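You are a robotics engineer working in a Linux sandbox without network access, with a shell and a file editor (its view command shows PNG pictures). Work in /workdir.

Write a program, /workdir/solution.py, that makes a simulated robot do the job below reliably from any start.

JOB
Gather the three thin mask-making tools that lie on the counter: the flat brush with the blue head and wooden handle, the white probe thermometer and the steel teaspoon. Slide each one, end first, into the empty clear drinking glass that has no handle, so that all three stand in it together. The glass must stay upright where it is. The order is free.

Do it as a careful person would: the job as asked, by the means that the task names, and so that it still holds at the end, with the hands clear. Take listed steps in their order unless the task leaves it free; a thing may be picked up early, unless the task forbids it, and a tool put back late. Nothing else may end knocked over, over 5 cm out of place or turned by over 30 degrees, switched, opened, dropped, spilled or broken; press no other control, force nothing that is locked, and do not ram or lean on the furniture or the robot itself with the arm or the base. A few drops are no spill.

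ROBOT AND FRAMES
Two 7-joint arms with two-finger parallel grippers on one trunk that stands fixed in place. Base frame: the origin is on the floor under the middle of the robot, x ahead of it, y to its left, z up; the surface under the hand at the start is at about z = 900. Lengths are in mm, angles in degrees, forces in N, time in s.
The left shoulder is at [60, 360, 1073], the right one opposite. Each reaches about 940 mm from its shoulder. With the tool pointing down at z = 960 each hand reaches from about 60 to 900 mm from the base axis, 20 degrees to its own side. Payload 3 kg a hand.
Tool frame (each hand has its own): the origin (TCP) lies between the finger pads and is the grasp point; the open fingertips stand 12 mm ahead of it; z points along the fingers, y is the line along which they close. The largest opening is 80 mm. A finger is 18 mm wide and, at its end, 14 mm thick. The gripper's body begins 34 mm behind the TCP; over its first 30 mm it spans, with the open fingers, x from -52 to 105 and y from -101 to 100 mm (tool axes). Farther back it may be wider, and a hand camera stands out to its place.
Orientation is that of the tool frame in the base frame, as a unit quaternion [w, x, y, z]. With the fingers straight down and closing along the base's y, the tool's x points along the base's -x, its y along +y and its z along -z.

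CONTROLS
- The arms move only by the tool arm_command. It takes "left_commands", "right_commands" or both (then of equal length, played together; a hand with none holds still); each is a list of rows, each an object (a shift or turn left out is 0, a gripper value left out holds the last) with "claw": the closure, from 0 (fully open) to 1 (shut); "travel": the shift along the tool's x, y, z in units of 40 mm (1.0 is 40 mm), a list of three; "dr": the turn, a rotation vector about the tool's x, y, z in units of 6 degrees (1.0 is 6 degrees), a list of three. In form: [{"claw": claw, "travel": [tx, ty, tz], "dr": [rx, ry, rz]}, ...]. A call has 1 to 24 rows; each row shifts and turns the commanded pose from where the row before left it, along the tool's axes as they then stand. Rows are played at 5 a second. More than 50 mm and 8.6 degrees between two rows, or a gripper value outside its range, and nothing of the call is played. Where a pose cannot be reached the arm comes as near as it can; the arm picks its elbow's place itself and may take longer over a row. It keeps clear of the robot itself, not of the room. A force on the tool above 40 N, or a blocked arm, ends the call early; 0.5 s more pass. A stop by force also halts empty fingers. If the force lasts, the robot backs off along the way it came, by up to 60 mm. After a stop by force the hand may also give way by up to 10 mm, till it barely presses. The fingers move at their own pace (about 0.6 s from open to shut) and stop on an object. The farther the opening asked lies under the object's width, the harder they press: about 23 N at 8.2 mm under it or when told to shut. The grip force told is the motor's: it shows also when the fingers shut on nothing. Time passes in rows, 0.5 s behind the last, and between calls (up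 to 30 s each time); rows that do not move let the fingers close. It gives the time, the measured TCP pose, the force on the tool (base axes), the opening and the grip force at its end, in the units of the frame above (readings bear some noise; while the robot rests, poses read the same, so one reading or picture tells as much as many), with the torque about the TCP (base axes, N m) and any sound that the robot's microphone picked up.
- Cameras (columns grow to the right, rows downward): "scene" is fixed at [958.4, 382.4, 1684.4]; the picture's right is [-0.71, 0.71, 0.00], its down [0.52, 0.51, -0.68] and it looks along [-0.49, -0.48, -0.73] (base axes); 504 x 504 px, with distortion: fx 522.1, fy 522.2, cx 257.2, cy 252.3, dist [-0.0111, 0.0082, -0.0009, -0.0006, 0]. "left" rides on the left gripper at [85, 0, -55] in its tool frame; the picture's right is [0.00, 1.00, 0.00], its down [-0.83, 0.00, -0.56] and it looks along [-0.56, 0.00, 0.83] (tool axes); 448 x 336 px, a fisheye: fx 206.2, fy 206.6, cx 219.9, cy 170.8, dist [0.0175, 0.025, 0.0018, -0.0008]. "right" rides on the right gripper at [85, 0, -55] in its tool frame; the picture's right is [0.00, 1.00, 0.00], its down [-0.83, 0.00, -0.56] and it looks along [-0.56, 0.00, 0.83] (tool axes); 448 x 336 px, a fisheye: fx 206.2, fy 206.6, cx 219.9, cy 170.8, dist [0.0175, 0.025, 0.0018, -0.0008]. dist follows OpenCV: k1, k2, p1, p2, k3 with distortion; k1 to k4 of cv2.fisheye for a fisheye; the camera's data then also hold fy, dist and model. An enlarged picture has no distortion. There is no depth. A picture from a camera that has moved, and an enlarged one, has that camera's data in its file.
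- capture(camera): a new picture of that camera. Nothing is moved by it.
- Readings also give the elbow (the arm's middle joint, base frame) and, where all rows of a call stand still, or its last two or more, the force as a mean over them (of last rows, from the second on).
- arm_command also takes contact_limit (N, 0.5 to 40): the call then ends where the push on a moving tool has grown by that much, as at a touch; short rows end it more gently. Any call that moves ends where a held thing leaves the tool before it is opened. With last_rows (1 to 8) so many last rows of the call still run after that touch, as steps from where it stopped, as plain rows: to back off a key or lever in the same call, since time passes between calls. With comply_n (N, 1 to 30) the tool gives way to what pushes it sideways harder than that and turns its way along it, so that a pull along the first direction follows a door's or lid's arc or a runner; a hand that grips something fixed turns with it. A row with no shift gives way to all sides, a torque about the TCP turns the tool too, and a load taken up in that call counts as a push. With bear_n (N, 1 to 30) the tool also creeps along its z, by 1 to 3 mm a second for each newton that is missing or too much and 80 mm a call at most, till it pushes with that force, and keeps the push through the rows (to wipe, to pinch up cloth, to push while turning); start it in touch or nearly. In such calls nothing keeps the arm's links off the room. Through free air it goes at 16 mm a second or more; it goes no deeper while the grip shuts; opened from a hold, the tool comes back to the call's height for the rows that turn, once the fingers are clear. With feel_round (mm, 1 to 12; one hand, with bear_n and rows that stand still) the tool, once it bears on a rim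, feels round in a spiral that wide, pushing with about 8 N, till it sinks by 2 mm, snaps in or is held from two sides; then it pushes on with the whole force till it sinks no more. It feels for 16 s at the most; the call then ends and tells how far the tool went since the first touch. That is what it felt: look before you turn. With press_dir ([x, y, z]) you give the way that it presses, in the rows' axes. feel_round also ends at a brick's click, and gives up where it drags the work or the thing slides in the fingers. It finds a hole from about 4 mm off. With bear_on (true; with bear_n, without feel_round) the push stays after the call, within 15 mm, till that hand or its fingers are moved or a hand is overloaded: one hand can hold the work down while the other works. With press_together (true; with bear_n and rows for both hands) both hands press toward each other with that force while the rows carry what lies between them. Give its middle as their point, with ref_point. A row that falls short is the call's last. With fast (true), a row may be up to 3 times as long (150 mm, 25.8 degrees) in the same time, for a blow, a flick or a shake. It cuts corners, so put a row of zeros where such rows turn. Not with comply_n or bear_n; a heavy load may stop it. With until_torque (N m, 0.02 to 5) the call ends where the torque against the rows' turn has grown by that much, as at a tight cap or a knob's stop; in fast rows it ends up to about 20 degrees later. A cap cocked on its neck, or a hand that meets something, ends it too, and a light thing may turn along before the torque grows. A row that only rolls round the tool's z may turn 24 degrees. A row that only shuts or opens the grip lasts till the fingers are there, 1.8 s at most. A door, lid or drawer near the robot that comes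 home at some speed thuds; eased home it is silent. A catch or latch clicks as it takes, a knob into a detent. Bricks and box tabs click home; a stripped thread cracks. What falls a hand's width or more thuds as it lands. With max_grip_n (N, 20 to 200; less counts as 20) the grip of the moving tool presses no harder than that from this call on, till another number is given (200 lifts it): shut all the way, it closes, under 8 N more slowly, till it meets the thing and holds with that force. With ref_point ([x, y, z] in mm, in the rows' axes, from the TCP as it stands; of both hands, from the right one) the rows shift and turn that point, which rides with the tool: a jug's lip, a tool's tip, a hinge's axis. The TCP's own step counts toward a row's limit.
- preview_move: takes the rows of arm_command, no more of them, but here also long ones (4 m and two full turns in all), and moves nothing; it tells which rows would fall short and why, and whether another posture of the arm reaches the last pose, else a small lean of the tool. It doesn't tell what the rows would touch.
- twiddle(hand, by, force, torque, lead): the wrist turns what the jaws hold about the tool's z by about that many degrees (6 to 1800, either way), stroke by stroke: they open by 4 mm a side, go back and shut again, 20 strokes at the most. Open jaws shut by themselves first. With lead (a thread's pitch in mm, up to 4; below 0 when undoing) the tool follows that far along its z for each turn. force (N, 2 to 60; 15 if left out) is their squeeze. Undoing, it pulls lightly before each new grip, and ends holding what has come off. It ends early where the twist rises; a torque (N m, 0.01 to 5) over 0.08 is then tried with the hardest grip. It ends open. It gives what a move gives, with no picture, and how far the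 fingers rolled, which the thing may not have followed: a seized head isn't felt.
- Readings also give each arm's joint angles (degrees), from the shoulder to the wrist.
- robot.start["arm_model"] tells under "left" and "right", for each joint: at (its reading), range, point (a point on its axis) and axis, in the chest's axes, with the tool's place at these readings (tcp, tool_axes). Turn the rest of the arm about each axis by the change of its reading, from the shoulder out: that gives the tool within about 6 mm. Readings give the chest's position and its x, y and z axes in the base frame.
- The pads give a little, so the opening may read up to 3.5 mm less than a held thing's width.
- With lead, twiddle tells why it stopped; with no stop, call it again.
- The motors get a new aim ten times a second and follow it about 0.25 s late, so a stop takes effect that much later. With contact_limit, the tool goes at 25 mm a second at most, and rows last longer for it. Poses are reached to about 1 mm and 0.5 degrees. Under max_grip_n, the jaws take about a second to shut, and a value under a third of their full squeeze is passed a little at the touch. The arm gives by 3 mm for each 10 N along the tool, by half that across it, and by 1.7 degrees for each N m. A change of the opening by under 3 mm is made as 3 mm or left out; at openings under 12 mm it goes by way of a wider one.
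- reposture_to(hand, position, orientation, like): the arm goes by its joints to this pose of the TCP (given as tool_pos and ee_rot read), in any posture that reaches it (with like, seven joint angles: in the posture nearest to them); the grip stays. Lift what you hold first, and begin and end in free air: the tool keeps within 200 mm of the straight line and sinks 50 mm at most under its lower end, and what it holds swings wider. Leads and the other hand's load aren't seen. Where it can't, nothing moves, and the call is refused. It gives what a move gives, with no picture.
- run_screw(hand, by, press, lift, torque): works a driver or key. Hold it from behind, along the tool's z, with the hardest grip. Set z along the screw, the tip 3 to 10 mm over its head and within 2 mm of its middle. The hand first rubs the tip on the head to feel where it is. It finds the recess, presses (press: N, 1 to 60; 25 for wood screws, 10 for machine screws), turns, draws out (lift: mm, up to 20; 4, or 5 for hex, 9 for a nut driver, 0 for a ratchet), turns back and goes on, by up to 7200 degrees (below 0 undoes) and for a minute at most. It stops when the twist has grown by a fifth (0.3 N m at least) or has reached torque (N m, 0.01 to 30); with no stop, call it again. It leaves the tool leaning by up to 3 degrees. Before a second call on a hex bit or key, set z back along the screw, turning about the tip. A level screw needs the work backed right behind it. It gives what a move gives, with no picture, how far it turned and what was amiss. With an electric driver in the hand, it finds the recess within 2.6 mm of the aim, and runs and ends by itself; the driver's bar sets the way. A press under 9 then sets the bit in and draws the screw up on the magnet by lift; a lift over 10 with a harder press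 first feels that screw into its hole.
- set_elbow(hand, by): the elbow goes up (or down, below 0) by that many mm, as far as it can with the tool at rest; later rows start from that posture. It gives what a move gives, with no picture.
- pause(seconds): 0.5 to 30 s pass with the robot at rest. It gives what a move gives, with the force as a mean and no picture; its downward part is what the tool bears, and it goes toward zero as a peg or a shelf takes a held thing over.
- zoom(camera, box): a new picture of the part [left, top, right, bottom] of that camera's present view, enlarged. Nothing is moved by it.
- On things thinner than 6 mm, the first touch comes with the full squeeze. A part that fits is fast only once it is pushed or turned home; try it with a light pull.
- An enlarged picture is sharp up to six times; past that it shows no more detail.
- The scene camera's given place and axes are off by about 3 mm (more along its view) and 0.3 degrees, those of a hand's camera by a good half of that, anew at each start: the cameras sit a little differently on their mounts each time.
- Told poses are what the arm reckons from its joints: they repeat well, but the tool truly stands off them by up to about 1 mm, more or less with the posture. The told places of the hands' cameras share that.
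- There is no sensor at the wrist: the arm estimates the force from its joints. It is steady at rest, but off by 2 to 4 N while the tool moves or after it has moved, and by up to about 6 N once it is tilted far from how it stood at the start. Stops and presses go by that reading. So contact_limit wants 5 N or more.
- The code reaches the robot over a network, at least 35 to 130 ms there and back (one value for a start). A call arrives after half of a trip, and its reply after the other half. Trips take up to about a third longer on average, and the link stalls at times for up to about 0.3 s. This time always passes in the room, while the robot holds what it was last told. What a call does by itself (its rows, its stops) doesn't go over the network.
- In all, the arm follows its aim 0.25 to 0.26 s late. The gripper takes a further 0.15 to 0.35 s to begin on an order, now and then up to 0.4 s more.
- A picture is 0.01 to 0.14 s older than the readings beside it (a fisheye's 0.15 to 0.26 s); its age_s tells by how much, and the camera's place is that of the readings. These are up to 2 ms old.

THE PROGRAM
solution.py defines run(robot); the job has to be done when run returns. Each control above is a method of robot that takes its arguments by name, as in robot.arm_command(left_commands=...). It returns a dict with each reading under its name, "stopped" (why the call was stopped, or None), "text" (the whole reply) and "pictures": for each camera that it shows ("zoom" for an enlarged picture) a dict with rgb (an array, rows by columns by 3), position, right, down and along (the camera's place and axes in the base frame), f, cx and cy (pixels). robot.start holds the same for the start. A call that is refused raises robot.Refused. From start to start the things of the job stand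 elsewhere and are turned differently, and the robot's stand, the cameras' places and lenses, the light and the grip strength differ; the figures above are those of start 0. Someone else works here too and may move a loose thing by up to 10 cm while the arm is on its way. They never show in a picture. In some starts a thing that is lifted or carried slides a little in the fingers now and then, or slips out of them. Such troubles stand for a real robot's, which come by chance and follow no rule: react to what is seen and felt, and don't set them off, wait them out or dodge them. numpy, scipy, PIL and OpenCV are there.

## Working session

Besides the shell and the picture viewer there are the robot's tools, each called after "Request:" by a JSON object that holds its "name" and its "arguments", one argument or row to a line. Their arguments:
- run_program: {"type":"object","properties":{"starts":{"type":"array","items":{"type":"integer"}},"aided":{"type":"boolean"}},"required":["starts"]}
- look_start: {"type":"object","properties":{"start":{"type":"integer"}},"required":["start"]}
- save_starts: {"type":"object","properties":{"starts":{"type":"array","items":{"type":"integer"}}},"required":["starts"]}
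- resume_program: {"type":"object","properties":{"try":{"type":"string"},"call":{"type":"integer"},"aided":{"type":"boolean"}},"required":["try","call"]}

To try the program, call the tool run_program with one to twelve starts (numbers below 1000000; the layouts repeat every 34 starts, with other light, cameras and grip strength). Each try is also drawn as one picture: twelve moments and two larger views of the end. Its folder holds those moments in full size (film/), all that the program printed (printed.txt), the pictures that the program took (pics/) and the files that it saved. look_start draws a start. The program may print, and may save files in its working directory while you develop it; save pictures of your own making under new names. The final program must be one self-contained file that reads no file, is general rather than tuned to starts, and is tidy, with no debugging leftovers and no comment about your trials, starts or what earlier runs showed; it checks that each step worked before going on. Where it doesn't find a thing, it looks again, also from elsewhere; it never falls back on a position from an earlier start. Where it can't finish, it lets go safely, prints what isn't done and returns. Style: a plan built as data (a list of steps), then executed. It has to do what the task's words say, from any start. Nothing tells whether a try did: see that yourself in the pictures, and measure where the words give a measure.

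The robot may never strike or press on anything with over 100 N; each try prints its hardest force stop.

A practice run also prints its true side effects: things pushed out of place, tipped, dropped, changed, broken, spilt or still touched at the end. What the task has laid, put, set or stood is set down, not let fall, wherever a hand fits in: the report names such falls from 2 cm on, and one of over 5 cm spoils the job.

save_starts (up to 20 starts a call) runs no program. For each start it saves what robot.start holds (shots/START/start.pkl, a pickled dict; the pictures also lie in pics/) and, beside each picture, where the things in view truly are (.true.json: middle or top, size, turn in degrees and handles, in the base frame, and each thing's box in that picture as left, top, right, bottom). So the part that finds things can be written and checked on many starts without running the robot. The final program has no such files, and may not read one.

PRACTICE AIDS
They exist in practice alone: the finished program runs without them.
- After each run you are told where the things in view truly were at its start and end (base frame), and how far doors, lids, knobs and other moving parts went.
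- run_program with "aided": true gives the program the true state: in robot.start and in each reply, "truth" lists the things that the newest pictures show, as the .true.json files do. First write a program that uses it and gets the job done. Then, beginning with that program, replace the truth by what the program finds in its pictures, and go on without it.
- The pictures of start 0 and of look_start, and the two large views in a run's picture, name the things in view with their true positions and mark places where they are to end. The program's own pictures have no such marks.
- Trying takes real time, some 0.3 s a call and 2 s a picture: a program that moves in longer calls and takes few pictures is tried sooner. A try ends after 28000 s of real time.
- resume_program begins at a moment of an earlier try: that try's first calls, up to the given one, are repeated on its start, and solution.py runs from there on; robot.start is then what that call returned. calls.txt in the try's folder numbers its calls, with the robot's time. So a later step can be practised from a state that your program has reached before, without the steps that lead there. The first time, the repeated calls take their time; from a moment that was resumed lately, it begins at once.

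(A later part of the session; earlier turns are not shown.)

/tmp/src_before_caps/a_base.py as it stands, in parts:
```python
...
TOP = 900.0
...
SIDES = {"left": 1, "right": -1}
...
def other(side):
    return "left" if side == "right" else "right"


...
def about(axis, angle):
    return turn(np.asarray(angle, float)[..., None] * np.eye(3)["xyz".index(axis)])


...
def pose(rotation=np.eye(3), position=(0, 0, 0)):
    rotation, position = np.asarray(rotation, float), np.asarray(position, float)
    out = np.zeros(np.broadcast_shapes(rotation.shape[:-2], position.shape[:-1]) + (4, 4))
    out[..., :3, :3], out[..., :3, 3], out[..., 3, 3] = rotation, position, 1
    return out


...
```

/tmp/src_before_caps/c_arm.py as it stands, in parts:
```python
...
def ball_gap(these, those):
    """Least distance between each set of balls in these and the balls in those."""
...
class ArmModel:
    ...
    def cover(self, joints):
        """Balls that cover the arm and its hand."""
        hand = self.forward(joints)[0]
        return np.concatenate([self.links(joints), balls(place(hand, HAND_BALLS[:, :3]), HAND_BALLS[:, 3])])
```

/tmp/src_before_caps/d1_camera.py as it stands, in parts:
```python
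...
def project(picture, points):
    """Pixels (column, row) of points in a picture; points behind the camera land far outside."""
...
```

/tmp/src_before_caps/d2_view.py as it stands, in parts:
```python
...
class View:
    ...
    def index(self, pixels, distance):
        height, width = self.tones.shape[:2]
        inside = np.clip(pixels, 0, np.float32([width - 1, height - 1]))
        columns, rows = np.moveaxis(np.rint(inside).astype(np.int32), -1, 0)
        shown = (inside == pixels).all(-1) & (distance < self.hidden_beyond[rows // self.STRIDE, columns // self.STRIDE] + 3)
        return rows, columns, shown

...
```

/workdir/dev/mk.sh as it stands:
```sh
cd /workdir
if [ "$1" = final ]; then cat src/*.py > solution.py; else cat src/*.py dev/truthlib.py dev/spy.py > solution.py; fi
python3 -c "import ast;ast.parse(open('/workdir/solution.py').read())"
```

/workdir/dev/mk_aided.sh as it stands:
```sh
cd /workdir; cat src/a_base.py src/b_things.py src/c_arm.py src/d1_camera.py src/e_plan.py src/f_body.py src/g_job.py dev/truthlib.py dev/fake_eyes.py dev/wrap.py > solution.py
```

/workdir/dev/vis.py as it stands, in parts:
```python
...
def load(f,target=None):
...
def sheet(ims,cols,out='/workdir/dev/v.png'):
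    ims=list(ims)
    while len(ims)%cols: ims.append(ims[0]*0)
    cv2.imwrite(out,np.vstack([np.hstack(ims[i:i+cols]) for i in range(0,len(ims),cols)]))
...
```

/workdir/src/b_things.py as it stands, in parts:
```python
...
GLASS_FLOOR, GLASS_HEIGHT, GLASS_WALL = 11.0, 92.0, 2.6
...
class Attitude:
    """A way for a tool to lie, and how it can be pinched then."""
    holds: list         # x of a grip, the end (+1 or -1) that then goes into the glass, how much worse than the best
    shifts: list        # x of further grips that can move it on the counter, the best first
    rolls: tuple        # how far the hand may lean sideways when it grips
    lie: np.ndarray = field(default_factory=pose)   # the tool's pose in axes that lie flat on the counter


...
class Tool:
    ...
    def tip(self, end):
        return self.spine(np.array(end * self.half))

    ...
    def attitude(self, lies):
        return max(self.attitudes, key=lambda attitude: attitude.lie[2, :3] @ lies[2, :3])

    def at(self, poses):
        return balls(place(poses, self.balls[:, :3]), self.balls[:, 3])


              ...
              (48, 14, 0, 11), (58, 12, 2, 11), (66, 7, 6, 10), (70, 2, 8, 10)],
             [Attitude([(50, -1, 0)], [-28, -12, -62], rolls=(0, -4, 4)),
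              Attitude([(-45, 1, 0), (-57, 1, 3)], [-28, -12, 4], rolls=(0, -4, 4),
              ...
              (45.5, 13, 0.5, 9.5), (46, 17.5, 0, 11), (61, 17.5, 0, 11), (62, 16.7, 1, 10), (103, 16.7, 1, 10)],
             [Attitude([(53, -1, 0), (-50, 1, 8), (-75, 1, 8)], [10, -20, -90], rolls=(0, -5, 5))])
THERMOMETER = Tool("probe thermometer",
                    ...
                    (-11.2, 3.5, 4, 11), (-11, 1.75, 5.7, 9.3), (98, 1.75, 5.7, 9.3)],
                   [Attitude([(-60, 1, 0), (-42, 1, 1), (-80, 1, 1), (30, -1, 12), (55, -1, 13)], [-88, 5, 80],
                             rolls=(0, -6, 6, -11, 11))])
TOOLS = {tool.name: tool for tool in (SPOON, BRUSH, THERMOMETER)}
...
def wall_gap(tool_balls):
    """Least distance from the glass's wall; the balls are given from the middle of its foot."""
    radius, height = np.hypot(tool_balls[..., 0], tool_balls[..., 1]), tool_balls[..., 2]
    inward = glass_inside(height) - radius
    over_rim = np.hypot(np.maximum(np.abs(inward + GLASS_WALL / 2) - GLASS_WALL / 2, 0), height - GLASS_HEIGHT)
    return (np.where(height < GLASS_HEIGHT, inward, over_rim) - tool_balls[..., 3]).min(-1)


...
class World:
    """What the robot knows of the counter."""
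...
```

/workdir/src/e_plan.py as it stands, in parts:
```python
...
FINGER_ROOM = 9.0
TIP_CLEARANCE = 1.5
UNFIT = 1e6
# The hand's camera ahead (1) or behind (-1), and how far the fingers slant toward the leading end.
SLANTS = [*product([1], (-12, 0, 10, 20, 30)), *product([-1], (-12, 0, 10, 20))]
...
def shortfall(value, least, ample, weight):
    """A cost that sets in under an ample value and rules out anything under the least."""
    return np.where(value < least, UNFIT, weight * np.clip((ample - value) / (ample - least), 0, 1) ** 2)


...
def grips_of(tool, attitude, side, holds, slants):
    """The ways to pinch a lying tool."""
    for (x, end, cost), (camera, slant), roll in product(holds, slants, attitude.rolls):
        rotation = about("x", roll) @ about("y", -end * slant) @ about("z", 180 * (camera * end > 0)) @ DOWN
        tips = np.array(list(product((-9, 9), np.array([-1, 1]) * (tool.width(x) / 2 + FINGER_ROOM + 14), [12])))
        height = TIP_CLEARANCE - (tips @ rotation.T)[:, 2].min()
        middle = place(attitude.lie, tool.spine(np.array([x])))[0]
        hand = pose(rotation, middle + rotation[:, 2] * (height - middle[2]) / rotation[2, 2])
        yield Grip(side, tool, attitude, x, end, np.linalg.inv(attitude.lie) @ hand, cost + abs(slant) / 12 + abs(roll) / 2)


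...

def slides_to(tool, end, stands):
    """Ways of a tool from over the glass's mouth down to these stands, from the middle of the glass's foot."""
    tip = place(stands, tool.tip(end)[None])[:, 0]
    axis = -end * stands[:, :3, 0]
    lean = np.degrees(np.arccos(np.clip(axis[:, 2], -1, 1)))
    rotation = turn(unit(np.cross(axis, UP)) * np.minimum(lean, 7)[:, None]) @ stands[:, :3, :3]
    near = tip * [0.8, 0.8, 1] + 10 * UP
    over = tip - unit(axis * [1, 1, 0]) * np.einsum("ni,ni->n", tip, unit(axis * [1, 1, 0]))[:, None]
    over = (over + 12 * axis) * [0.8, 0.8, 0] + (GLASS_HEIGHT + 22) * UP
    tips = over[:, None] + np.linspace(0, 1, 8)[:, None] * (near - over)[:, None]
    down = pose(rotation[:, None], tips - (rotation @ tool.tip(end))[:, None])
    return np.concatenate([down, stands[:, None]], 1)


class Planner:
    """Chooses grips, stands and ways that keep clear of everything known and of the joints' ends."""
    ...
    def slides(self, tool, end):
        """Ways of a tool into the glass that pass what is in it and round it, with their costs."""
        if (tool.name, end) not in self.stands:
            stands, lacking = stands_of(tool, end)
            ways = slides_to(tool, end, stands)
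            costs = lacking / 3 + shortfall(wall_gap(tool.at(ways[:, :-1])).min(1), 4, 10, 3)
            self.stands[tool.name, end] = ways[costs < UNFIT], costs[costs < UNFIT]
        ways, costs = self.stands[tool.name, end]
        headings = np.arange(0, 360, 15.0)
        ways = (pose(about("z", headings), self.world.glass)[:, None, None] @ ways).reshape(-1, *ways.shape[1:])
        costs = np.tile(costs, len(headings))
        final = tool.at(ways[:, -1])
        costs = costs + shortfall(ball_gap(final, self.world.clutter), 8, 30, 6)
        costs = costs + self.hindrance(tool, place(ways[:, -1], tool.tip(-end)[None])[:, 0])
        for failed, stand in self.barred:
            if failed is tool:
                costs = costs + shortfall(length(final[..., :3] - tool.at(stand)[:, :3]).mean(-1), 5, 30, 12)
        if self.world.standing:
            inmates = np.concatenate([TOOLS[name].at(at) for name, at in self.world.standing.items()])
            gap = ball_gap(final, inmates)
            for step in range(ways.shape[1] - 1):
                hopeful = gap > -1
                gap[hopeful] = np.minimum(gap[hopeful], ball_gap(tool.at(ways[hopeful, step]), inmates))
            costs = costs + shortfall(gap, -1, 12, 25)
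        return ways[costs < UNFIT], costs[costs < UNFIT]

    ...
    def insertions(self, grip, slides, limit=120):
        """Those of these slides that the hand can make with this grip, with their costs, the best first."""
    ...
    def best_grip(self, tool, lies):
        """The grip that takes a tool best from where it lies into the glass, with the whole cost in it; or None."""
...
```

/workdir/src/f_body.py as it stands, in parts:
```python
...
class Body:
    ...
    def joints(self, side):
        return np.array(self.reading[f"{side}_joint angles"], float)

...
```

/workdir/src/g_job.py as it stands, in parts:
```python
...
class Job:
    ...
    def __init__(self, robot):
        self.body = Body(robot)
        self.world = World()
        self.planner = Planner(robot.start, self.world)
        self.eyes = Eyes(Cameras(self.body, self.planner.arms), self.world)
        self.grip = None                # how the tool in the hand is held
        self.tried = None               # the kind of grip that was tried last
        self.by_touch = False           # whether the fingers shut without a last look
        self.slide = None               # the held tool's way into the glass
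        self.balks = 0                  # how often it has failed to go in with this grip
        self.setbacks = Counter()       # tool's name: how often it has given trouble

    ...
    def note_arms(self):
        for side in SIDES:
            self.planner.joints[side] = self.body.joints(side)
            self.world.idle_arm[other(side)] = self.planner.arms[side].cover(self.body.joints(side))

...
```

```bash
cd /workdir/dev; export OMP_NUM_THREADS=1 OPENBLAS_NUM_THREADS=1; cat > t28.py <<'E'
# third-tool insertion: best gap and cost over logged states with two standing.  usage: part nparts [patchfile]
from vis import *
np.set_printoptions(precision=0,suppress=True,linewidth=200)
if len(sys.argv)>3: exec(open(sys.argv[3]).read())
if not glob.glob('two.pkl'):
    out=[]
    for f in sorted(glob.glob('/workdir/runs/01[5-9]_start*/log*_inspect_glass.pkl')+glob.glob('/workdir/runs/02[013]_start*/log*_inspect_glass.pkl')):
        d=pickle.load(open(f,'rb')); w=d['after']
        if len(w['standing'])==2 and w['lying'] and not (out and out[-1][0].split('/')[3]==f.split('/')[3]): out.append((f,w,d['joints']))
    pickle.dump(out,open('two.pkl','wb'))
L=pickle.load(open('two.pkl','rb'))[int(sys.argv[1])::int(sys.argv[2])]
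for f,w,J in L:
    s=int(f.split('start')[1].split('/')[0]); w=World(**w); P=Planner(pickle.load(open(f'/workdir/shots/{s%34}/start.pkl','rb')),w)
    for side in SIDES: w.idle_arm[other(side)]=P.arms[side].cover(J[side]); P.joints[side]=J[side]
    name=list(w.lying)[0]; tool=TOOLS[name]; t0=time.process_time(); g=P.best_grip(tool,w.lying[name]); t=time.process_time()-t0
    row=f'{f.split("/")[3]} {name[:5]} '
    for end in (-1,1): ways,c=P.slides(tool,end); row+=f' n{len(ways):5d} c{c.min(initial=99):3.0f}'
    if g:
        sl=P.insertions(g,P.slides(tool,g.end))[0][1]; inm=np.concatenate([TOOLS[n].at(at) for n,at in w.standing.items()])
        row+=f'  x{g.x:.0f} cost {g.cost:.0f} gap {ball_gap(tool.at(sl),inm).min():.0f} lean {np.degrees(np.arccos(abs(sl[-1,2,0]))):.0f}'
    print(row,f't{t:.0f}',flush=True)
E
python3 t28.py 0 100 >/dev/null; (python3 t28.py 0 2 > a.txt & python3 t28.py 1 2 > b.txt; wait); sort a.txt b.txt | tee base28.txt
```

```text
015_start34 probe  n    0 c 99 n  826 c 12  x-60 cost 15 gap 6 lean 18 t9
015_start35 probe  n   20 c 27 n  894 c  5  x-60 cost 13 gap 7 lean 32 t8
015_start36 probe  n    0 c 99 n  708 c 10  x-60 cost 12 gap 6 lean 26 t6
015_start37 probe  n    0 c 99 n  684 c  8  x-60 cost 10 gap 7 lean 26 t10
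015_start38 probe  n    0 c 99 n  764 c  6  x-60 cost 13 gap 8 lean 20 t6
015_start40 probe  n    0 c 99 n  510 c 19  x-60 cost 21 gap 3 lean 18 t9
015_start41 probe  n    0 c 99 n  724 c  7  x-42 cost 33 gap 6 lean 20 t3
015_start42 probe  n    0 c 99 n  604 c 11  x-60 cost 12 gap 6 lean 20 t5
016_start46 probe  n    4 c 31 n  776 c  7  x-60 cost 11 gap 10 lean 18 t5
016_start47 probe  n    2 c 34 n  882 c  6  x-60 cost 8 gap 8 lean 26 t6
016_start48 probe  n    6 c 29 n  806 c  8  x-60 cost 11 gap 7 lean 20 t6
016_start49 teasp  n  397 c 14 n   11 c 24 t0
016_start50 probe  n    0 c 99 n  758 c  8  x-60 cost 13 gap 7 lean 26 t4
018_start49 probe  n   10 c 27 n  834 c  7  x-60 cost 10 gap 9 lean 20 t7
019_start43 probe  n    6 c 29 n  814 c  6  x-60 cost 8 gap 7 lean 32 t8
019_start44 probe  n    0 c 99 n 1000 c 10  x-60 cost 33 gap 3 lean 26 t5
019_start45 probe  n    0 c 99 n  610 c 11  x-42 cost 19 gap 6 lean 18 t6
019_start46 probe  n    8 c 27 n  744 c  6  x-60 cost 11 gap 8 lean 20 t6
019_start51 probe  n    0 c 99 n  792 c 11  x-60 cost 14 gap 4 lean 32 t6
019_start52 probe  n    0 c 99 n  808 c 11  x-60 cost 13 gap 6 lean 18 t7
020_start53 probe  n    2 c 28 n  850 c  5  x-60 cost 7 gap 9 lean 26 t8
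020_start54 probe  n    0 c 99 n  528 c 16  x-60 cost 19 gap 4 lean 18 t4
020_start55 probe  n    6 c 27 n  926 c  5  x-60 cost 10 gap 8 lean 26 t7
020_start56 probe  n    8 c 26 n  756 c  5  x-60 cost 10 gap 9 lean 18 t5
020_start57 probe  n    0 c 99 n  612 c 13  x-60 cost 16 gap 5 lean 18 t5
020_start58 probe  n    0 c 99 n  794 c  7  x-60 cost 11 gap 9 lean 18 t4
021_start59 probe  n    0 c 99 n  366 c 17  x-60 cost 22 gap 3 lean 18 t5
021_start60 probe  n    0 c 99 n  252 c 18  x-80 cost 32 gap 0 lean 26 t2
021_start61 probe  n    2 c 31 n  732 c  7  x-60 cost 15 gap 9 lean 18 t4
021_start62 teasp  n  485 c 14 n   17 c 23 t0
021_start63 probe  n    0 c 99 n  650 c 10  x-60 cost 12 gap 6 lean 20 t7
021_start64 probe  n    0 c 99 n  710 c 18  x-60 cost 21 gap 1 lean 36 t5
023_start62 teasp  n    0 c 99 n    0 c 99 t1
```

```bash
cd /workdir/dev; export OMP_NUM_THREADS=1 OPENBLAS_NUM_THREADS=1; cat > p28.py <<'E'
def stands_of(tool, end):
    leans, feet = np.arange(0, 40, 2.0), np.arange(-24, 30, 1.5)
    found = []
    for spin, aside in product(range(0, 360, 30), range(-21, 22, 7)):
        rotation = about("y", leans) @ about("z", spin) @ about("y", 90 * end)
        poses = pose(rotation[:, None], np.stack([-feet, np.full_like(feet, aside), 0 * feet], -1) - (rotation @ tool.tip(end))[:, None])
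        cover = tool.at(poses)
        lift = GLASS_FLOOR - (cover[..., 2] - cover[..., 3]).min(-1)
        poses[..., 2, 3] += lift
        cover[..., 2] += lift[..., None]
        fits = wall_gap(cover) >= 3
        for i in np.nonzero(fits.any(1))[0][::-3][:4]:
            room = np.nonzero(fits[i])[0]
            found += [(poses[i, j], leans[i]) for j in (room[[0, -1]] if len(room) > 4 else room[-1:])]
    leans = np.array([lean for _, lean in found])
    return np.array([at for at, _ in found]), leans.max() - leans
E
(python3 t28.py 0 2 p28.py > a.txt & python3 t28.py 1 2 p28.py > b.txt; wait); sort a.txt b.txt | paste <(cut -c1-18,47- base28.txt) <(sort a.txt b.txt | cut -c19-) | column -t -s$'\t'
```

```text
bash: column: command not found
```

```bash
cd /workdir/dev; sort a.txt b.txt > new28.txt; paste <(cut -c10-18,47- base28.txt) <(cut -c19- new28.txt)
```

```text
34 probe 60 cost 15 gap 6 lean 18 t9	 n    0 c 99 n  826 c 12  x-60 cost 15 gap 6 lean 18 t7
35 probe 60 cost 13 gap 7 lean 32 t8	 n   20 c 27 n  894 c  5  x-60 cost 13 gap 7 lean 32 t6
36 probe 60 cost 12 gap 6 lean 26 t6	 n    0 c 99 n  708 c 10  x-60 cost 12 gap 6 lean 26 t9
37 probe 60 cost 10 gap 7 lean 26 t10	 n    0 c 99 n  684 c  8  x-60 cost 10 gap 7 lean 26 t6
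38 probe 60 cost 13 gap 8 lean 20 t6	 n    0 c 99 n  764 c  6  x-60 cost 13 gap 8 lean 20 t9
40 probe 60 cost 21 gap 3 lean 18 t9	 n    0 c 99 n  510 c 19  x-60 cost 21 gap 3 lean 18 t5
41 probe 42 cost 33 gap 6 lean 20 t3	 n    0 c 99 n  724 c  7  x-42 cost 33 gap 6 lean 20 t4
42 probe 60 cost 12 gap 6 lean 20 t5	 n    0 c 99 n  604 c 11  x-60 cost 12 gap 6 lean 20 t6
46 probe 60 cost 11 gap 10 lean 18 t5	 n    4 c 31 n  776 c  7  x-60 cost 11 gap 10 lean 18 t8
47 probe 60 cost 8 gap 8 lean 26 t6	 n    2 c 34 n  882 c  6  x-60 cost 8 gap 8 lean 26 t6
48 probe 60 cost 11 gap 7 lean 20 t6	 n    6 c 29 n  806 c  8  x-60 cost 11 gap 7 lean 20 t11
49 teasp 	 n  397 c 14 n   11 c 24 t0
50 probe 60 cost 13 gap 7 lean 26 t4	 n    0 c 99 n  758 c  8  x-60 cost 13 gap 7 lean 26 t8
49 probe 60 cost 10 gap 9 lean 20 t7	 n   10 c 27 n  834 c  7  x-60 cost 10 gap 9 lean 20 t6
43 probe 60 cost 8 gap 7 lean 32 t8	 n    6 c 29 n  814 c  6  x-60 cost 8 gap 7 lean 32 t11
44 probe 60 cost 33 gap 3 lean 26 t5	 n    0 c 99 n 1000 c 10  x-60 cost 33 gap 3 lean 26 t4
45 probe 42 cost 19 gap 6 lean 18 t6	 n    0 c 99 n  610 c 11  x-42 cost 19 gap 6 lean 18 t8
46 probe 60 cost 11 gap 8 lean 20 t6	 n    8 c 27 n  744 c  6  x-60 cost 11 gap 8 lean 20 t5
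51 probe 60 cost 14 gap 4 lean 32 t6	 n    0 c 99 n  792 c 11  x-60 cost 14 gap 4 lean 32 t6
52 probe 60 cost 13 gap 6 lean 18 t7	 n    0 c 99 n  808 c 11  x-60 cost 13 gap 6 lean 18 t7
53 probe 60 cost 7 gap 9 lean 26 t8	 n    2 c 28 n  850 c  5  x-60 cost 7 gap 9 lean 26 t7
54 probe 60 cost 19 gap 4 lean 18 t4	 n    0 c 99 n  528 c 16  x-60 cost 19 gap 4 lean 18 t8
55 probe 60 cost 10 gap 8 lean 26 t7	 n    6 c 27 n  926 c  5  x-60 cost 10 gap 8 lean 26 t6
56 probe 60 cost 10 gap 9 lean 18 t5	 n    8 c 26 n  756 c  5  x-60 cost 10 gap 9 lean 18 t10
57 probe 60 cost 16 gap 5 lean 18 t5	 n    0 c 99 n  612 c 13  x-60 cost 16 gap 5 lean 18 t6
58 probe 60 cost 11 gap 9 lean 18 t4	 n    0 c 99 n  794 c  7  x-60 cost 11 gap 9 lean 18 t9
59 probe 60 cost 22 gap 3 lean 18 t5	 n    0 c 99 n  366 c 17  x-60 cost 22 gap 3 lean 18 t4
60 probe 80 cost 32 gap 0 lean 26 t2	 n    0 c 99 n  252 c 18  x-80 cost 32 gap 0 lean 26 t4
61 probe 60 cost 15 gap 9 lean 18 t4	 n    2 c 31 n  732 c  7  x-60 cost 15 gap 9 lean 18 t4
62 teasp 	 n  485 c 14 n   17 c 23 t0
63 probe 60 cost 12 gap 6 lean 20 t7	 n    0 c 99 n  650 c 10  x-60 cost 12 gap 6 lean 20 t5
64 probe 60 cost 21 gap 1 lean 36 t5	 n    0 c 99 n  710 c 18  x-60 cost 21 gap 1 lean 36 t7
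62 teasp 	 n    0 c 99 n    0 c 99 t1
```

```bash
cd /workdir; export OMP_NUM_THREADS=1 OPENBLAS_NUM_THREADS=1; cp -r src dev/src_bak1; python3 - <<'E'
p='src/e_plan.py'; s=open(p).read()
a=s.index('def stands_of'); b=s.index('def slides_to')
new='''def stands_of(tool, end):
    """Poses of a tool with this end on the glass's floor, leaning toward +x, and how much lean each lacks."""
    leans, feet = np.arange(0, 40, 2.0), np.arange(-24, 30, 1.5)
    found = []
    for spin, aside in product(range(0, 360, 30), range(-21, 22, 7)):
        rotation = about("y", leans) @ about("z", spin) @ about("y", 90 * end)
        tips = np.stack([-feet, np.full_like(feet, aside), np.zeros_like(feet)], -1)
        poses = pose(rotation[:, None], tips - (rotation @ tool.tip(end))[:, None])
        cover = tool.at(poses)
        lift = GLASS_FLOOR - (cover[..., 2] - cover[..., 3]).min(-1)
        poses[..., 2, 3] += lift
        cover[..., 2] += lift[..., None]
        fits = wall_gap(cover) >= 3
        for i in np.nonzero(fits.any(1))[0][::-3][:4]:
            room = poses[i, fits[i]]
            found += [(at, leans[i]) for at in (room[[0, -1]] if len(room) > 4 else room[-1:])]
    leans = np.array([lean for _, lean in found])
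    return np.array([at for at, _ in found]), leans.max() - leans


'''
open(p,'w').write(s[:a]+new+s[b:])
E
cd dev; (python3 t28.py 0 2 > a.txt & python3 t28.py 1 2 > b.txt; wait); sort a.txt b.txt > new28.txt; paste <(cut -c10-18,47- base28.txt) <(cut -c19- new28.txt) | awk 'NR%3==1 || /teasp/ || /^(44|60|64|41)/'
```

```text
34 probe 60 cost 15 gap 6 lean 18 t9	 n   18 c 28 n 3738 c  7  x-60 cost 12 gap 6 lean 26 t13
37 probe 60 cost 10 gap 7 lean 26 t10	 n    2 c 33 n 2768 c  5  x-60 cost 8 gap 8 lean 26 t10
41 probe 42 cost 33 gap 6 lean 20 t3	 n    0 c 99 n 3080 c  4  x-42 cost 34 gap 7 lean 22 t8
47 probe 60 cost 8 gap 8 lean 26 t6	 n    6 c 29 n 2920 c  4  x-60 cost 7 gap 9 lean 26 t18
49 teasp 	 n 2013 c 10 n   53 c 23 t0
50 probe 60 cost 13 gap 7 lean 26 t4	 n    2 c 35 n 2968 c  5  x-80 cost 10 gap 9 lean 26 t14
44 probe 60 cost 33 gap 3 lean 26 t5	 n   18 c 27 n 3642 c  7  x-60 cost 21 gap 6 lean 26 t12
51 probe 60 cost 14 gap 4 lean 32 t6	 n   16 c 30 n 3374 c  9  x-60 cost 12 gap 6 lean 20 t11
54 probe 60 cost 19 gap 4 lean 18 t4	 n    0 c 99 n 2128 c 14  x-60 cost 16 gap 4 lean 26 t9
57 probe 60 cost 16 gap 5 lean 18 t5	 n    4 c 32 n 2472 c  9  x-60 cost 15 gap 5 lean 26 t11
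60 probe 80 cost 32 gap 0 lean 26 t2	 n    0 c 99 n 1250 c 14  x-80 cost 29 gap 5 lean 14 t6
62 teasp 	 n 2221 c 10 n   71 c 23 t0
63 probe 60 cost 12 gap 6 lean 20 t7	 n    2 c 33 n 2740 c  9  x-60 cost 11 gap 7 lean 20 t15
64 probe 60 cost 21 gap 1 lean 36 t5	 n    0 c 99 n 2384 c 15  x-60 cost 18 gap 4 lean 20 t9
62 teasp 	 n   13 c 30 n    0 c 99  x50 cost 42 gap -1 lean 2 t5
```

```bash
cd /workdir; python3 - <<'E'
p='src/e_plan.py'; s=open(p).read()
s=s.replace("hopeful = gap > -1","hopeful = gap > -NUDGE").replace("shortfall(gap, -1, 12, 25)","shortfall(gap, -NUDGE, 12, 50)")
s=s.replace("TIP_CLEARANCE = 1.5\n","TIP_CLEARANCE = 1.5\nNUDGE = 6.0         # how far a tool may have to push aside one that stands in the glass\n")
open(p,'w').write(s)
p='src/b_things.py'; s=open(p).read()
s=s.replace("(-50, 1, 8), (-75, 1, 8)","(-50, 1, 20), (-75, 1, 20)").replace("(30, -1, 12), (55, -1, 13)","(30, -1, 24), (55, -1, 25)")
open(p,'w').write(s)
p='src/g_job.py'; s=open(p).read()
s=s.replace("""        self.by_touch = False
        for _ in range(5):
            self.note_arms()""","""        self.tried, self.by_touch = None, False
        for _ in range(5):
            self.note_arms()""")
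open(p,'w').write(s)
import glob,re
from collections import Counter
C=Counter()
for f in sorted(glob.glob('runs/01[0-9]_start*/printed.txt')+glob.glob('runs/02[01]_start*/printed.txt')):
    L=[l for l in open(f) if l.strip()]
    for a,b in zip(L,L[1:]):
        if 'straddled True' in a:
            nm=re.search(r'(teasp|flat |probe)',a).group(1); m=re.search(r'x=(-?\d+) end=(-?\d) cam=(-?\d) slant=(-?\d+)',b)
            C[nm,(int(m.group(1)),int(m.group(3)),round(int(m.group(4))/10)*10) if m else b.strip()[:60].split('STOP')[-1][-45:]]+=1
for k,v in sorted(C.items(),key=str): print(k,v)
E
grep -n "cost / 2" src/e_plan.py
```

```text
('flat ', 'ped in row 4 (right hand): the held thing lef') 5
('flat ', (-50, -1, 20)) 1
('flat ', (-75, -1, 20)) 1
('flat ', (53, -1, -10)) 4
('flat ', (53, -1, 0)) 1
('flat ', (53, -1, 10)) 3
('flat ', (53, -1, 20)) 5
('flat ', (53, 1, 0)) 1
('flat ', (53, 1, 10)) 8
('flat ', (53, 1, 20)) 6
('flat ', (53, 1, 30)) 4
('probe', 'ped in row 4 (right hand): the held thing lef') 1
('probe', (-42, 1, -10)) 1
('probe', (-42, 1, 0)) 1
('probe', (-42, 1, 10)) 1
('probe', (-42, 1, 30)) 1
('probe', (-60, -1, 0)) 1
('probe', (-60, -1, 10)) 2
('probe', (-60, -1, 20)) 3
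('probe', (-60, 1, 10)) 4
('probe', (-60, 1, 20)) 7
('probe', (-60, 1, 30)) 8
('probe', (-60, 1, 40)) 1
('probe', (-80, -1, 0)) 1
('probe', (-80, -1, 20)) 1
('probe', (-80, 1, 30)) 1
('teasp', 'ble: the fingers did not shut on the teaspoon') 1
('teasp', 'ed in row 4 (left hand): the held thing left ') 2
('teasp', (-12, -1, 10)) 1
('teasp', (-25, -1, 0)) 1
('teasp', (-25, -1, 60)) 1
('teasp', (-57, -1, 0)) 3
('teasp', (-57, -1, 30)) 1
('teasp', (50, -1, 10)) 4
('teasp', (50, 1, -10)) 1
('teasp', (50, 1, 0)) 27
('teasp', (50, 1, 10)) 2
227:        costs = {x: 8 + 6 * rank for rank, x in enumerate(attitude.shifts)} | {x: cost / 2 for x, _, cost in attitude.holds}
```

```bash
cd /workdir; export OMP_NUM_THREADS=1 OPENBLAS_NUM_THREADS=1; python3 - <<'E'
p='src/b_things.py'; s=open(p).read()
s=s.replace("""    lie: np.ndarray = field(default_factory=pose)""","""    steepest: dict = field(default_factory=dict)    # x of a part that flips easily: how far the fingers may slant there
    lie: np.ndarray = field(default_factory=pose)""")
s=s.replace("[-28, -12, -62], rolls=(0, -4, 4))","[-28, -12, -62], rolls=(0, -4, 4), steepest={50: 12})")
open(p,'w').write(s)
p='src/e_plan.py'; s=open(p).read()
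s=s.replace("""product(holds, slants, attitude.rolls):
""","""product(holds, slants, attitude.rolls):
        if slant > attitude.steepest.get(x, slant):
            continue
""")
open(p,'w').write(s)
E
sh dev/mk.sh; cd dev; rm -f none_*; (python3 t26.py 1 60 > a.txt & python3 t26.py 2 60 > b.txt; wait); cat a.txt b.txt; python3 t28.py 32 100
```

```text
probe {-80: 6, 55: 4, -60: 2, None: 1}
teasp {50: 5, -28: 5, None: 2}
flat  {53: 19, -75: 4, None: 1}
teaspF {-12: 2, -45: 4, 4: 1, -57: 4}
75 s
teasp {-62: 3, 50: 5, -28: 3}
probe {-80: 14, -60: 7, 30: 2, 55: 2}
flat  {53: 12, -90: 1, -75: 2, None: 1, 10: 1}
teaspF {4: 2, -45: 2, -57: 2, None: 1}
93 s
023_start62 teasp  n10184 c 29 n  249 c 47  x50 cost 42 gap -2 lean 30 t12
```

Request:
{"name": "resume_program", "arguments": {
  "try": "021_start62",
  "call": 88,
  "aided": true
}}

```text
start 62: the program ran to its end; ended at 1512 s after 615 calls; force stops 0; side effects: teaspoon was dropped, not set down; picture: runs/028_start62/film.png
truly, at the start (base frame, mm): flat brush middle [682.0, -149.0, 906.0], turned 2.0 degrees; tumbler middle [714.0, -61.0, 946.0], turned 27.0 degrees; probe thermometer middle [865.0, -145.0, 907.0], turned 86.0 degrees; teaspoon middle [705.0, 219.0, 907.0], turned -149.0 degrees
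truly, at the end (base frame, mm): flat brush middle [803.0, -25.0, 996.0], turned 81.0 degrees; tumbler middle [798.0, -58.0, 946.0], turned 29.0 degrees; probe thermometer middle [823.0, -35.0, 991.0], turned -112.0 degrees; teaspoon middle [836.0, -111.0, 907.0], turned 176.0 degrees
truly, parts that move: right cupboard door turns from 0 (shut) to 108 (open) degrees: 0 at the start, 0 to 0 on the way, 0 at the end; inner ring knob turns from 0 (shut) to 150 (open) degrees: 0 at the start, 0 to 0 on the way, 0 at the end
```

```bash
cd /workdir; grep -v '^\s*$' runs/028_start62/printed.txt | sed -E 's/ cpu[0-9]+//; s/[GK]0\.[4-9][0-9](\([0-9]\))? //g; s/edge [0-9]+ clutter [0-9]+//; s/; the commanded.*//' | cut -c1-150
```

```text
  211 00 survey True flat 0.71(3) probe0.47(3) teasp0.43(3) glass(3) lying 3 standing 0 
  247 01 inspect_glass  glass(2) lying 3 standing 0
  257 02 look_again  teasp0.43(3) 
  266 03 straddled True teasp0.46(3) 
Trouble: the fingers did not shut on the teaspoon
  282 04 survey True flat 0.71(3) probe0.48(3) teasp0.42(3) glass(3) lying 3 standing 0 
  314 05 inspect_glass  glass(2) lying 3 standing 0
  322 06 look_again  teasp0.39(6) 
  330 07 straddled True teasp0.31(4) 
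Trouble: the fingers did not shut on the teaspoon
  344 08 survey True flat 0.71(3) probe0.47(2) teasp0.42(3) glass(3) lying 3 standing 0 
  381 09 inspect_glass  glass(3) lying 3 standing 0
  389 10 look_again  teasp0.44(2) 
  398 11 straddled True teasp0.45(3) 
Trouble: the fingers did not shut on the teaspoon
  413 12 survey True flat 0.71(3) probe0.48(3) teasp0.43(4) glass(3) lying 3 standing 0 
  451 13 inspect_glass  glass(2) lying 3 standing 0
  484 14 look_again  flat 0.72(1) 
  492 15 straddled True flat 0.62(1) 
  496 16 look_at_held True flat 0.68(1) r x=53 end=-1 cam=-1 slant=-11 w35 tipmoved 5 tiperr [-1.  3.  1.]
  513 17 glass_unmoved True 
  513 18 look_at_held True flat 0.64(2) r x=53 end=-1 cam=-1 slant=-13 w35 tipmoved 5 tiperr [-3.  1.  5.]
  542 19 inspect_glass  flat 0.67(4) glass(2) lying 2 standing 1
  562 20 look_again  probe0.50(3) 
  571 21 straddled True probe0.56(3) 
  575 22 look_at_held True probe0.49(1) r x=-80 end=1 cam=1 slant=30 r w23 tipmoved 3 tiperr [-1.  0.  1.]
  596 23 glass_unmoved True 
  596 24 look_at_held True probe0.60(4) r x=-80 end=1 cam=1 slant=30 r w23 tipmoved 3 tiperr [ 4. -1. -1.]
  628 25 inspect_glass  flat 0.67(3) probe0.56(2) glass(2) lying 1 standing 2
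Trouble: no grip suits the teaspoon where it lies
  640 26 survey True teasp0.42(4) glass(3) lying 1 standing 2 
  666 27 inspect_glass  flat 0.66(3) probe0.55(2) glass(2) lying 1 standing 2
  678 28 look_again  teasp0.38(7) 
  687 29 straddled True teasp0.22(2) 
Trouble: the fingers did not shut on the teaspoon
  702 30 survey True teasp0.42(3) glass(3) lying 1 standing 2 
  727 31 inspect_glass  flat 0.66(4) probe0.56(3) glass(2) lying 1 standing 2
  738 32 look_again  teasp0.50(2) 
  747 33 straddled True teasp0.45(2) 
Trouble: the fingers did not shut on the teaspoon
  763 34 survey True teasp0.40(3) glass(2) lying 1 standing 2 
  792 35 inspect_glass  flat 0.66(3) probe0.59(3) glass(3) lying 1 standing 2
  805 36 look_again  teasp0.41(2) 
  814 37 straddled True teasp0.43(2) 
  818 38 look_at_held True teasp0.36(6) l x=-28 end=1 cam=1 slant=61 r w7 tipmoved 54 tiperr [-5.  2. -0.]
  850   STOP stopped in row 5 (left hand): the held thing left the tool
Trouble: stopped in row 5 (left hand): the held thing left the tool
  864 39 survey True teasp0.45(3) glass(3) lying 1 standing 2 
  894 40 inspect_glass  flat 0.66(3) probe0.57(3) glass(3) lying 1 standing 2
  906 41 look_again  teasp0.39(6) 
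  914 42 straddled True teasp0.31(5) 
  918 43 look_at_held True teasp0.43(2) r x=-28 end=1 cam=-1 slant=12  w6 tipmoved 2 tiperr [ 2. -2. -1.]
  953   STOP stopped in row 22 (right hand): the held thing left the tool
Trouble: stopped in row 22 (right hand): the held thing left the tool
  965 44 survey True teasp0.45(2) glass(2) lying 1 standing 2 
 1000 45 inspect_glass  flat 0.67(3) probe0.58(2) glass(2) lying 1 standing 2
 1036 46 look_again  teasp0.44(4) 
 1045 47 straddled True teasp0.35(1) 
 1049 48 look_at_held True teasp0.36(2) r x=50 end=-1 cam=-1 slant=8 r w27 tipmoved 6 tiperr [-0.  0. -3.]
 1073   STOP stopped in row 15 (right hand): the held thing left the tool
Trouble: stopped in row 15 (right hand): the held thing left the tool
 1094 49 survey True teasp0.40(6) glass(2) lying 1 standing 2 
 1122 50 inspect_glass  flat 0.66(3) probe0.57(2) glass(3) lying 1 standing 2
 1160 51 look_again  teasp0.41(5) 
 1170 52 straddled True teasp0.30(5) 
Trouble: the fingers did not shut on the teaspoon
 1186 53 survey True teasp0.40(1) glass(3) lying 1 standing 2 
 1217 54 inspect_glass  flat 0.67(3) probe0.57(3) glass(4) lying 1 standing 2
 1253 55 look_again  teasp0.43(1) 
 1262 56 straddled True teasp0.32(2) 
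 1266 57 look_at_held True teasp0.36(5) r x=50 end=-1 cam=-1 slant=0 r w27 tipmoved 6 tiperr [-2.  0.  5.]
 1289   STOP stopped in row 17 (right hand): the held thing left the tool
Trouble: stopped in row 17 (right hand): the held thing left the tool
 1304 58 survey True teasp0.39(3) glass(3) lying 1 standing 2 
 1335 59 inspect_glass  flat 0.65(3) probe0.56(3) glass(3) lying 1 standing 2
Trouble: no grip suits the teaspoon where it lies
 1347 60 survey True teasp0.40(3) glass(2) lying 1 standing 2 
 1375 61 inspect_glass  flat 0.66(3) probe0.57(4) glass(3) lying 1 standing 2
Trouble: no grip suits the teaspoon where it lies
 1389 62 survey True teasp0.40(3) glass(2) lying 1 standing 2 
 1419 63 inspect_glass  flat 0.65(3) probe0.57(3) glass(3) lying 1 standing 2
Trouble: no grip suits the teaspoon where it lies
 1432 64 survey True teasp0.40(4) glass(2) lying 1 standing 2 
 1457 65 inspect_glass  flat 0.65(2) probe0.56(3) glass(2) lying 1 standing 2
Trouble: no grip suits the teaspoon where it lies
 1470 66 survey True teasp0.40(3) glass(2) lying 1 standing 2 
 1502 67 inspect_glass  flat 0.66(3) probe0.56(4) glass(3) lying 1 standing 2
Trouble: no grip suits the teaspoon where it lies
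 1511 68 inspect_glass  flat 0.66(3) probe0.56(4) glass(3) lying 1 standing 2
Not seen to stand in the glass: teaspoon
```

View /workdir/runs/028_start62/film.png

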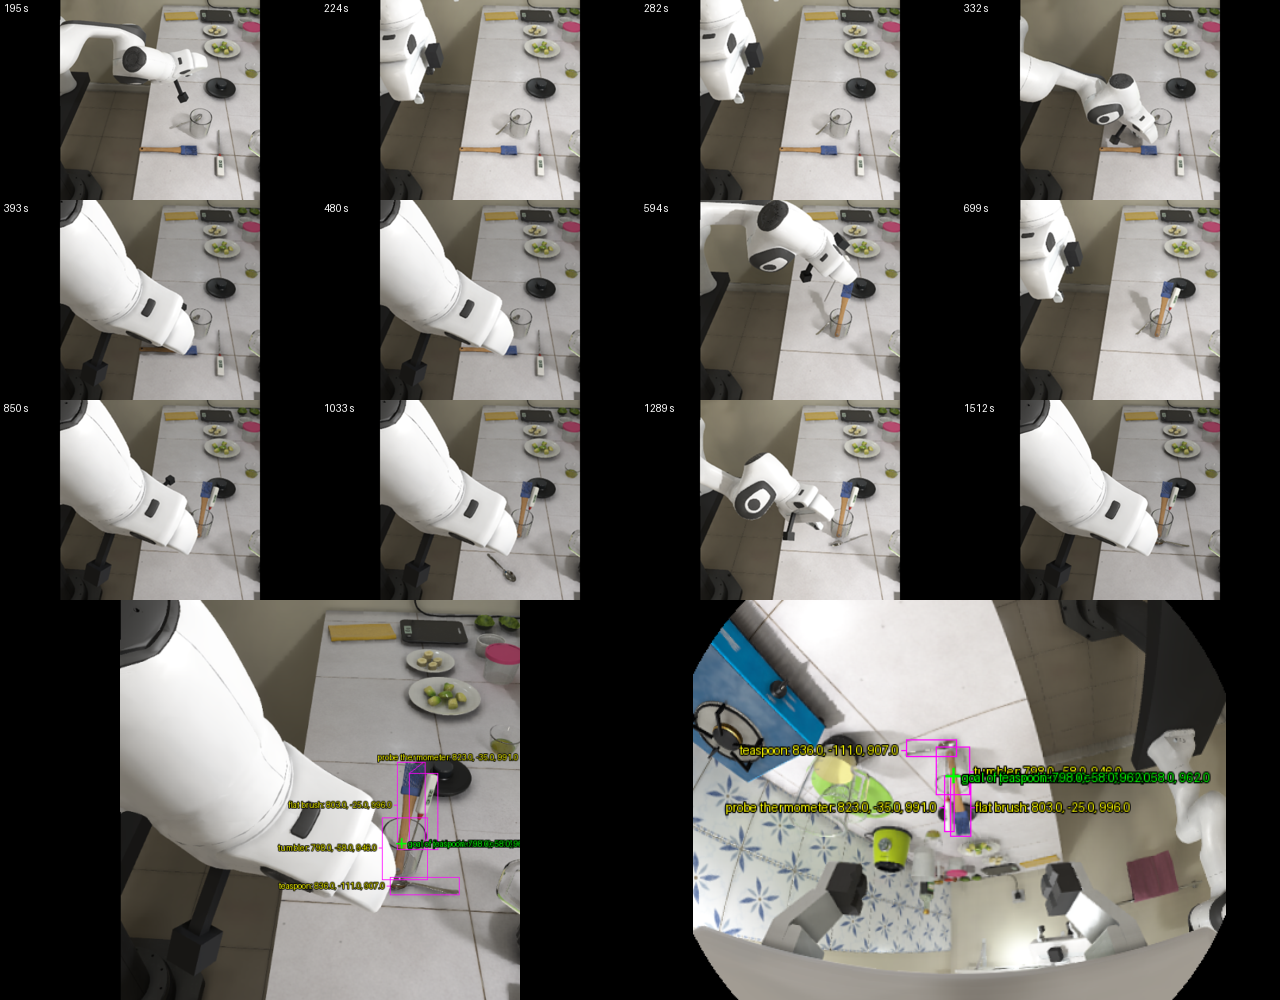

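```bash
cd /workdir/dev; export OMP_NUM_THREADS=1 OPENBLAS_NUM_THREADS=1; cat truthlib.py | head -40; cat > t29.py <<'E'
from vis import *
np.set_printoptions(precision=1,suppress=True,linewidth=200)
ims=[]
for f in sorted(glob.glob(f'/workdir/runs/{sys.argv[1]}/log*_straddled.pkl')):
    d=load(f)
    if d['tool']!='teaspoon': continue
    side,x,end,gh=d['grip']; H=d['hands'][side]; t=d['truth']['teaspoon']; L=d['after']['lying']['teaspoon']
    print(f[-17:-14],side,x,'end',end,'z',round(H[2,3]-TOP,1),'zaxis',H[:3,2].round(2)*100,'yz',round(H[2,1]*57.3,1),'| est up',round(L[2,2],2),'| true',{k:t[k] for k in t if k in('centre','yaw','tilt','size','up','axes')})
    v=d['V'][0]; c=project(v.picture,H[None,:3,3])[0].astype(int); im=np.ascontiguousarray(v.picture['rgb'][...,::-1]); r=im.shape[0]//4
    im=cv2.copyMakeBorder(im,r,r,r,r,0)[c[1]:c[1]+2*r,c[0]:c[0]+2*r]; im=cv2.resize(im,(280,280)); cv2.putText(im,f[-16:-14],(3,18),0,0.6,(0,0,255),2); ims.append(im)
sheet(ims,5)
E
python3 t29.py 028_start62
```

```text
import json,pickle,time
def truth_of(s):
    T={}
    for c in ['scene','left','right']:
        for t in json.load(open(f'/workdir/shots/{s}/pics/000_{c}.true.json'))['things']: T.setdefault(t['name'],t)
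    return T
# room offset (dx,dy) of each layout, relative to start 0
def true_clutter(dx,dy):
    jug=np.array([981+dx,-172+dy,0.]); out=[]
    for z in (950,990,1030,1070): out.append([*jug[:2],z,60])
    out+=list(balls(circle(62,24,1118)+jug,6.))
    h=np.array([np.cos(np.radians(165)),np.sin(np.radians(165)),0])
    for r,z in [(70,1100),(85,1100),(100,1095),(100,1075),(100,1055),(100,1035),(95,1015),(80,1000)]: out.append([*(jug+h*r)[:2],z,12])
    lid=np.array([855+dx,250+dy,0.])
    out+=list(balls(circle(55,16,910)+lid,14.)); out.append([*lid[:2],925,24])
    for y in np.arange(-900,-270,30): out.append([960+dx+0.1*(-394-y)*0,y+dy,960,40])
    return np.array(out)
OFFS={0:(0, 0), 1:(0, 50), 2:(0, -50), 3:(-50, 0), 4:(0, 50), 5:(50, 0), 6:(0, 0), 7:(0, 50), 8:(0, 0), 9:(0, -50), 10:(50, 0), 11:(0, -50), 12:(0, 0), 13:(-50, 50), 14:(0, 0), 15:(50, 0), 16:(50, 50), 17:(0, -50), 18:(0, 50), 19:(0, -50), 20:(0, 0), 21:(0, 50), 22:(0, 50), 23:(0, 0), 24:(0, 0), 25:(0, 50), 26:(50, 50), 27:(50, 0), 28:(50, -50), 29:(0, 0), 30:(50, -50), 31:(50, -50), 32:(0, -50), 33:(0, 50)}
def true_world(s):
    T=truth_of(s); w=World()
    w.glass=np.array([*T['tumbler']['centre'][:2],TOP]); w.clutter=true_clutter(*OFFS[s%34]); w.edge=535.+OFFS[s%34][0]
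    for n in TOOLS: w.lying[n]=pose(about('z',T[n]['yaw']),[*T[n]['centre'][:2],TOP])
    return w
def describe(g):
    z=g.hand[:3,2]; return f"{g.side[0]} x={g.x} end={g.end} cam={np.sign(g.hand[0,0]*g.end):.0f} slant={np.degrees(np.arcsin(z[0]*g.end)):.0f} roll={np.degrees(np.arcsin(z[1])):.0f} c={g.cost:.1f}"
GL={0: [790.0, -89.0], 1: [835.0, 110.0], 2: [626.0, -11.0], 3: [661.0, 182.0], 4: [746.0, 39.0], 5: [788.0, 76.0], 6: [792.0, 14.0], 7: [734.0, 118.0], 8: [655.0, 38.0], 9: [647.0, -23.0], 10: [878.0, -14.0], 11: [581.0, -35.0], 12: [657.0, 221.0], 13: [694.0, -76.0], 14: [786.0, -165.0], 15: [847.0, -32.0], 16: [701.0, 77.0], 17: [772.0, 55.0], 18: [679.0, 58.0], 19: [638.0, -34.0], 20: [698.0, 48.0], 21: [789.0, 58.0], 22: [763.0, 24.0], 23: [654.0, 50.0], 24: [820.0, 54.0], 25: [762.0, 21.0], 26: [848.0, 57.0], 27: [801.0, -1.0], 28: [714.0, -61.0], 29: [656.0, -11.0], 30: [857.0, -37.0], 31: [856.0, 13.0], 32: [793.0, -92.0], 33: [614.0, 101.0]}

def true_pose(t,near=None):
    """pose of a tool from its truth entry; near: a pose to settle the signs"""
    L,W,H=t['size']; ext=t['foot_top_z'][1]-t['foot_top_z'][0]; zz=np.cos(np.radians(t['tilt']))
    if t['centre'][2]<915 and ext<28: return pose(about('z',t['yaw']),[*t['centre'][:2],TOP])
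    sn=np.sin(np.radians(t['tilt'])); a=np.linspace(0,sn,400); b=np.sqrt(np.maximum(sn*sn-a*a,0))
    err=np.abs(L*a+W*b+H*zz-ext); best=None
    for i in np.nonzero(err<=max(err.min(),0.7))[0][::2]:
        for sx,sy,sz in product((1,-1),repeat=3):
            el=np.degrees(np.arcsin(a[i]*sx)); R=about('z',t['yaw'])@about('y',-el)@about('x',np.degrees(np.arctan2(sy*b[i],sz*zz)))
            P=pose(R,np.array(t['centre'])-R[:,2]*H/2)
            if callable(near): c=near(P)
            else: c=length(turn_of(near[:3,:3].T@R))
            if best is None or c<best[0]: best=(c,P)
g03 left -62 end 1 z 16.2 zaxis [ 38.  45. -81.] yz -0.2 | est up 1.0 | true {'centre': [754.0, -25.0, 907.0], 'size': [140.0, 29.0, 14.0], 'yaw': 48.0, 'tilt': 13}
g07 right -62 end 1 z 17.1 zaxis [ 19.  11. -98.] yz -3.9 | est up 1.0 | true {'centre': [754.0, -25.0, 907.0], 'size': [140.0, 29.0, 14.0], 'yaw': 48.0, 'tilt': 13}
g11 left -62 end 1 z 16.4 zaxis [ 40.  44. -81.] yz 0.3 | est up 1.0 | true {'centre': [754.0, -25.0, 907.0], 'size': [140.0, 29.0, 14.0], 'yaw': 48.0, 'tilt': 13}
g29 right -62 end 1 z 16.2 zaxis [ 27.  30. -91.] yz 0.2 | est up 1.0 | true {'centre': [754.0, -25.0, 907.0], 'size': [140.0, 29.0, 14.0], 'yaw': 48.0, 'tilt': 13}
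g33 left -28 end 1 z 17.7 zaxis [ 44.  40. -81.] yz 4.1 | est up 1.0 | true {'centre': [753.0, -24.0, 907.0], 'size': [140.0, 29.0, 14.0], 'yaw': 47.0, 'tilt': 13}
g37 left -28 end 1 z 17.0 zaxis [ 47.  35. -81.] yz 3.8 | est up 1.0 | true {'centre': [760.0, -30.0, 907.0], 'size': [140.0, 29.0, 14.0], 'yaw': 42.0, 'tilt': 0}
g42 right -28 end 1 z 15.1 zaxis [ 17.  12. -98.] yz 0.2 | est up 1.0 | true {'centre': [713.0, -4.0, 907.0], 'size': [140.0, 29.0, 14.0], 'yaw': 34.0, 'tilt': 18}
g47 right 50 end -1 z 14.6 zaxis [-12.  12. -99.] yz 0.4 | est up 1.0 | true {'centre': [726.0, -216.0, 907.0], 'size': [140.0, 29.0, 14.0], 'yaw': -46.0, 'tilt': 18}
g52 right 50 end -1 z 16.6 zaxis [   4.    5. -100.] yz 3.8 | est up 1.0 | true {'centre': [852.0, -196.0, 905.0], 'size': [140.0, 29.0, 14.0], 'yaw': 138.0, 'tilt': 155}
g56 right 50 end -1 z 14.1 zaxis [  -1.   -0. -100.] yz -0.3 | est up 1.0 | true {'centre': [857.0, -199.0, 907.0], 'size': [140.0, 29.0, 14.0], 'yaw': 148.0, 'tilt': 13}
```

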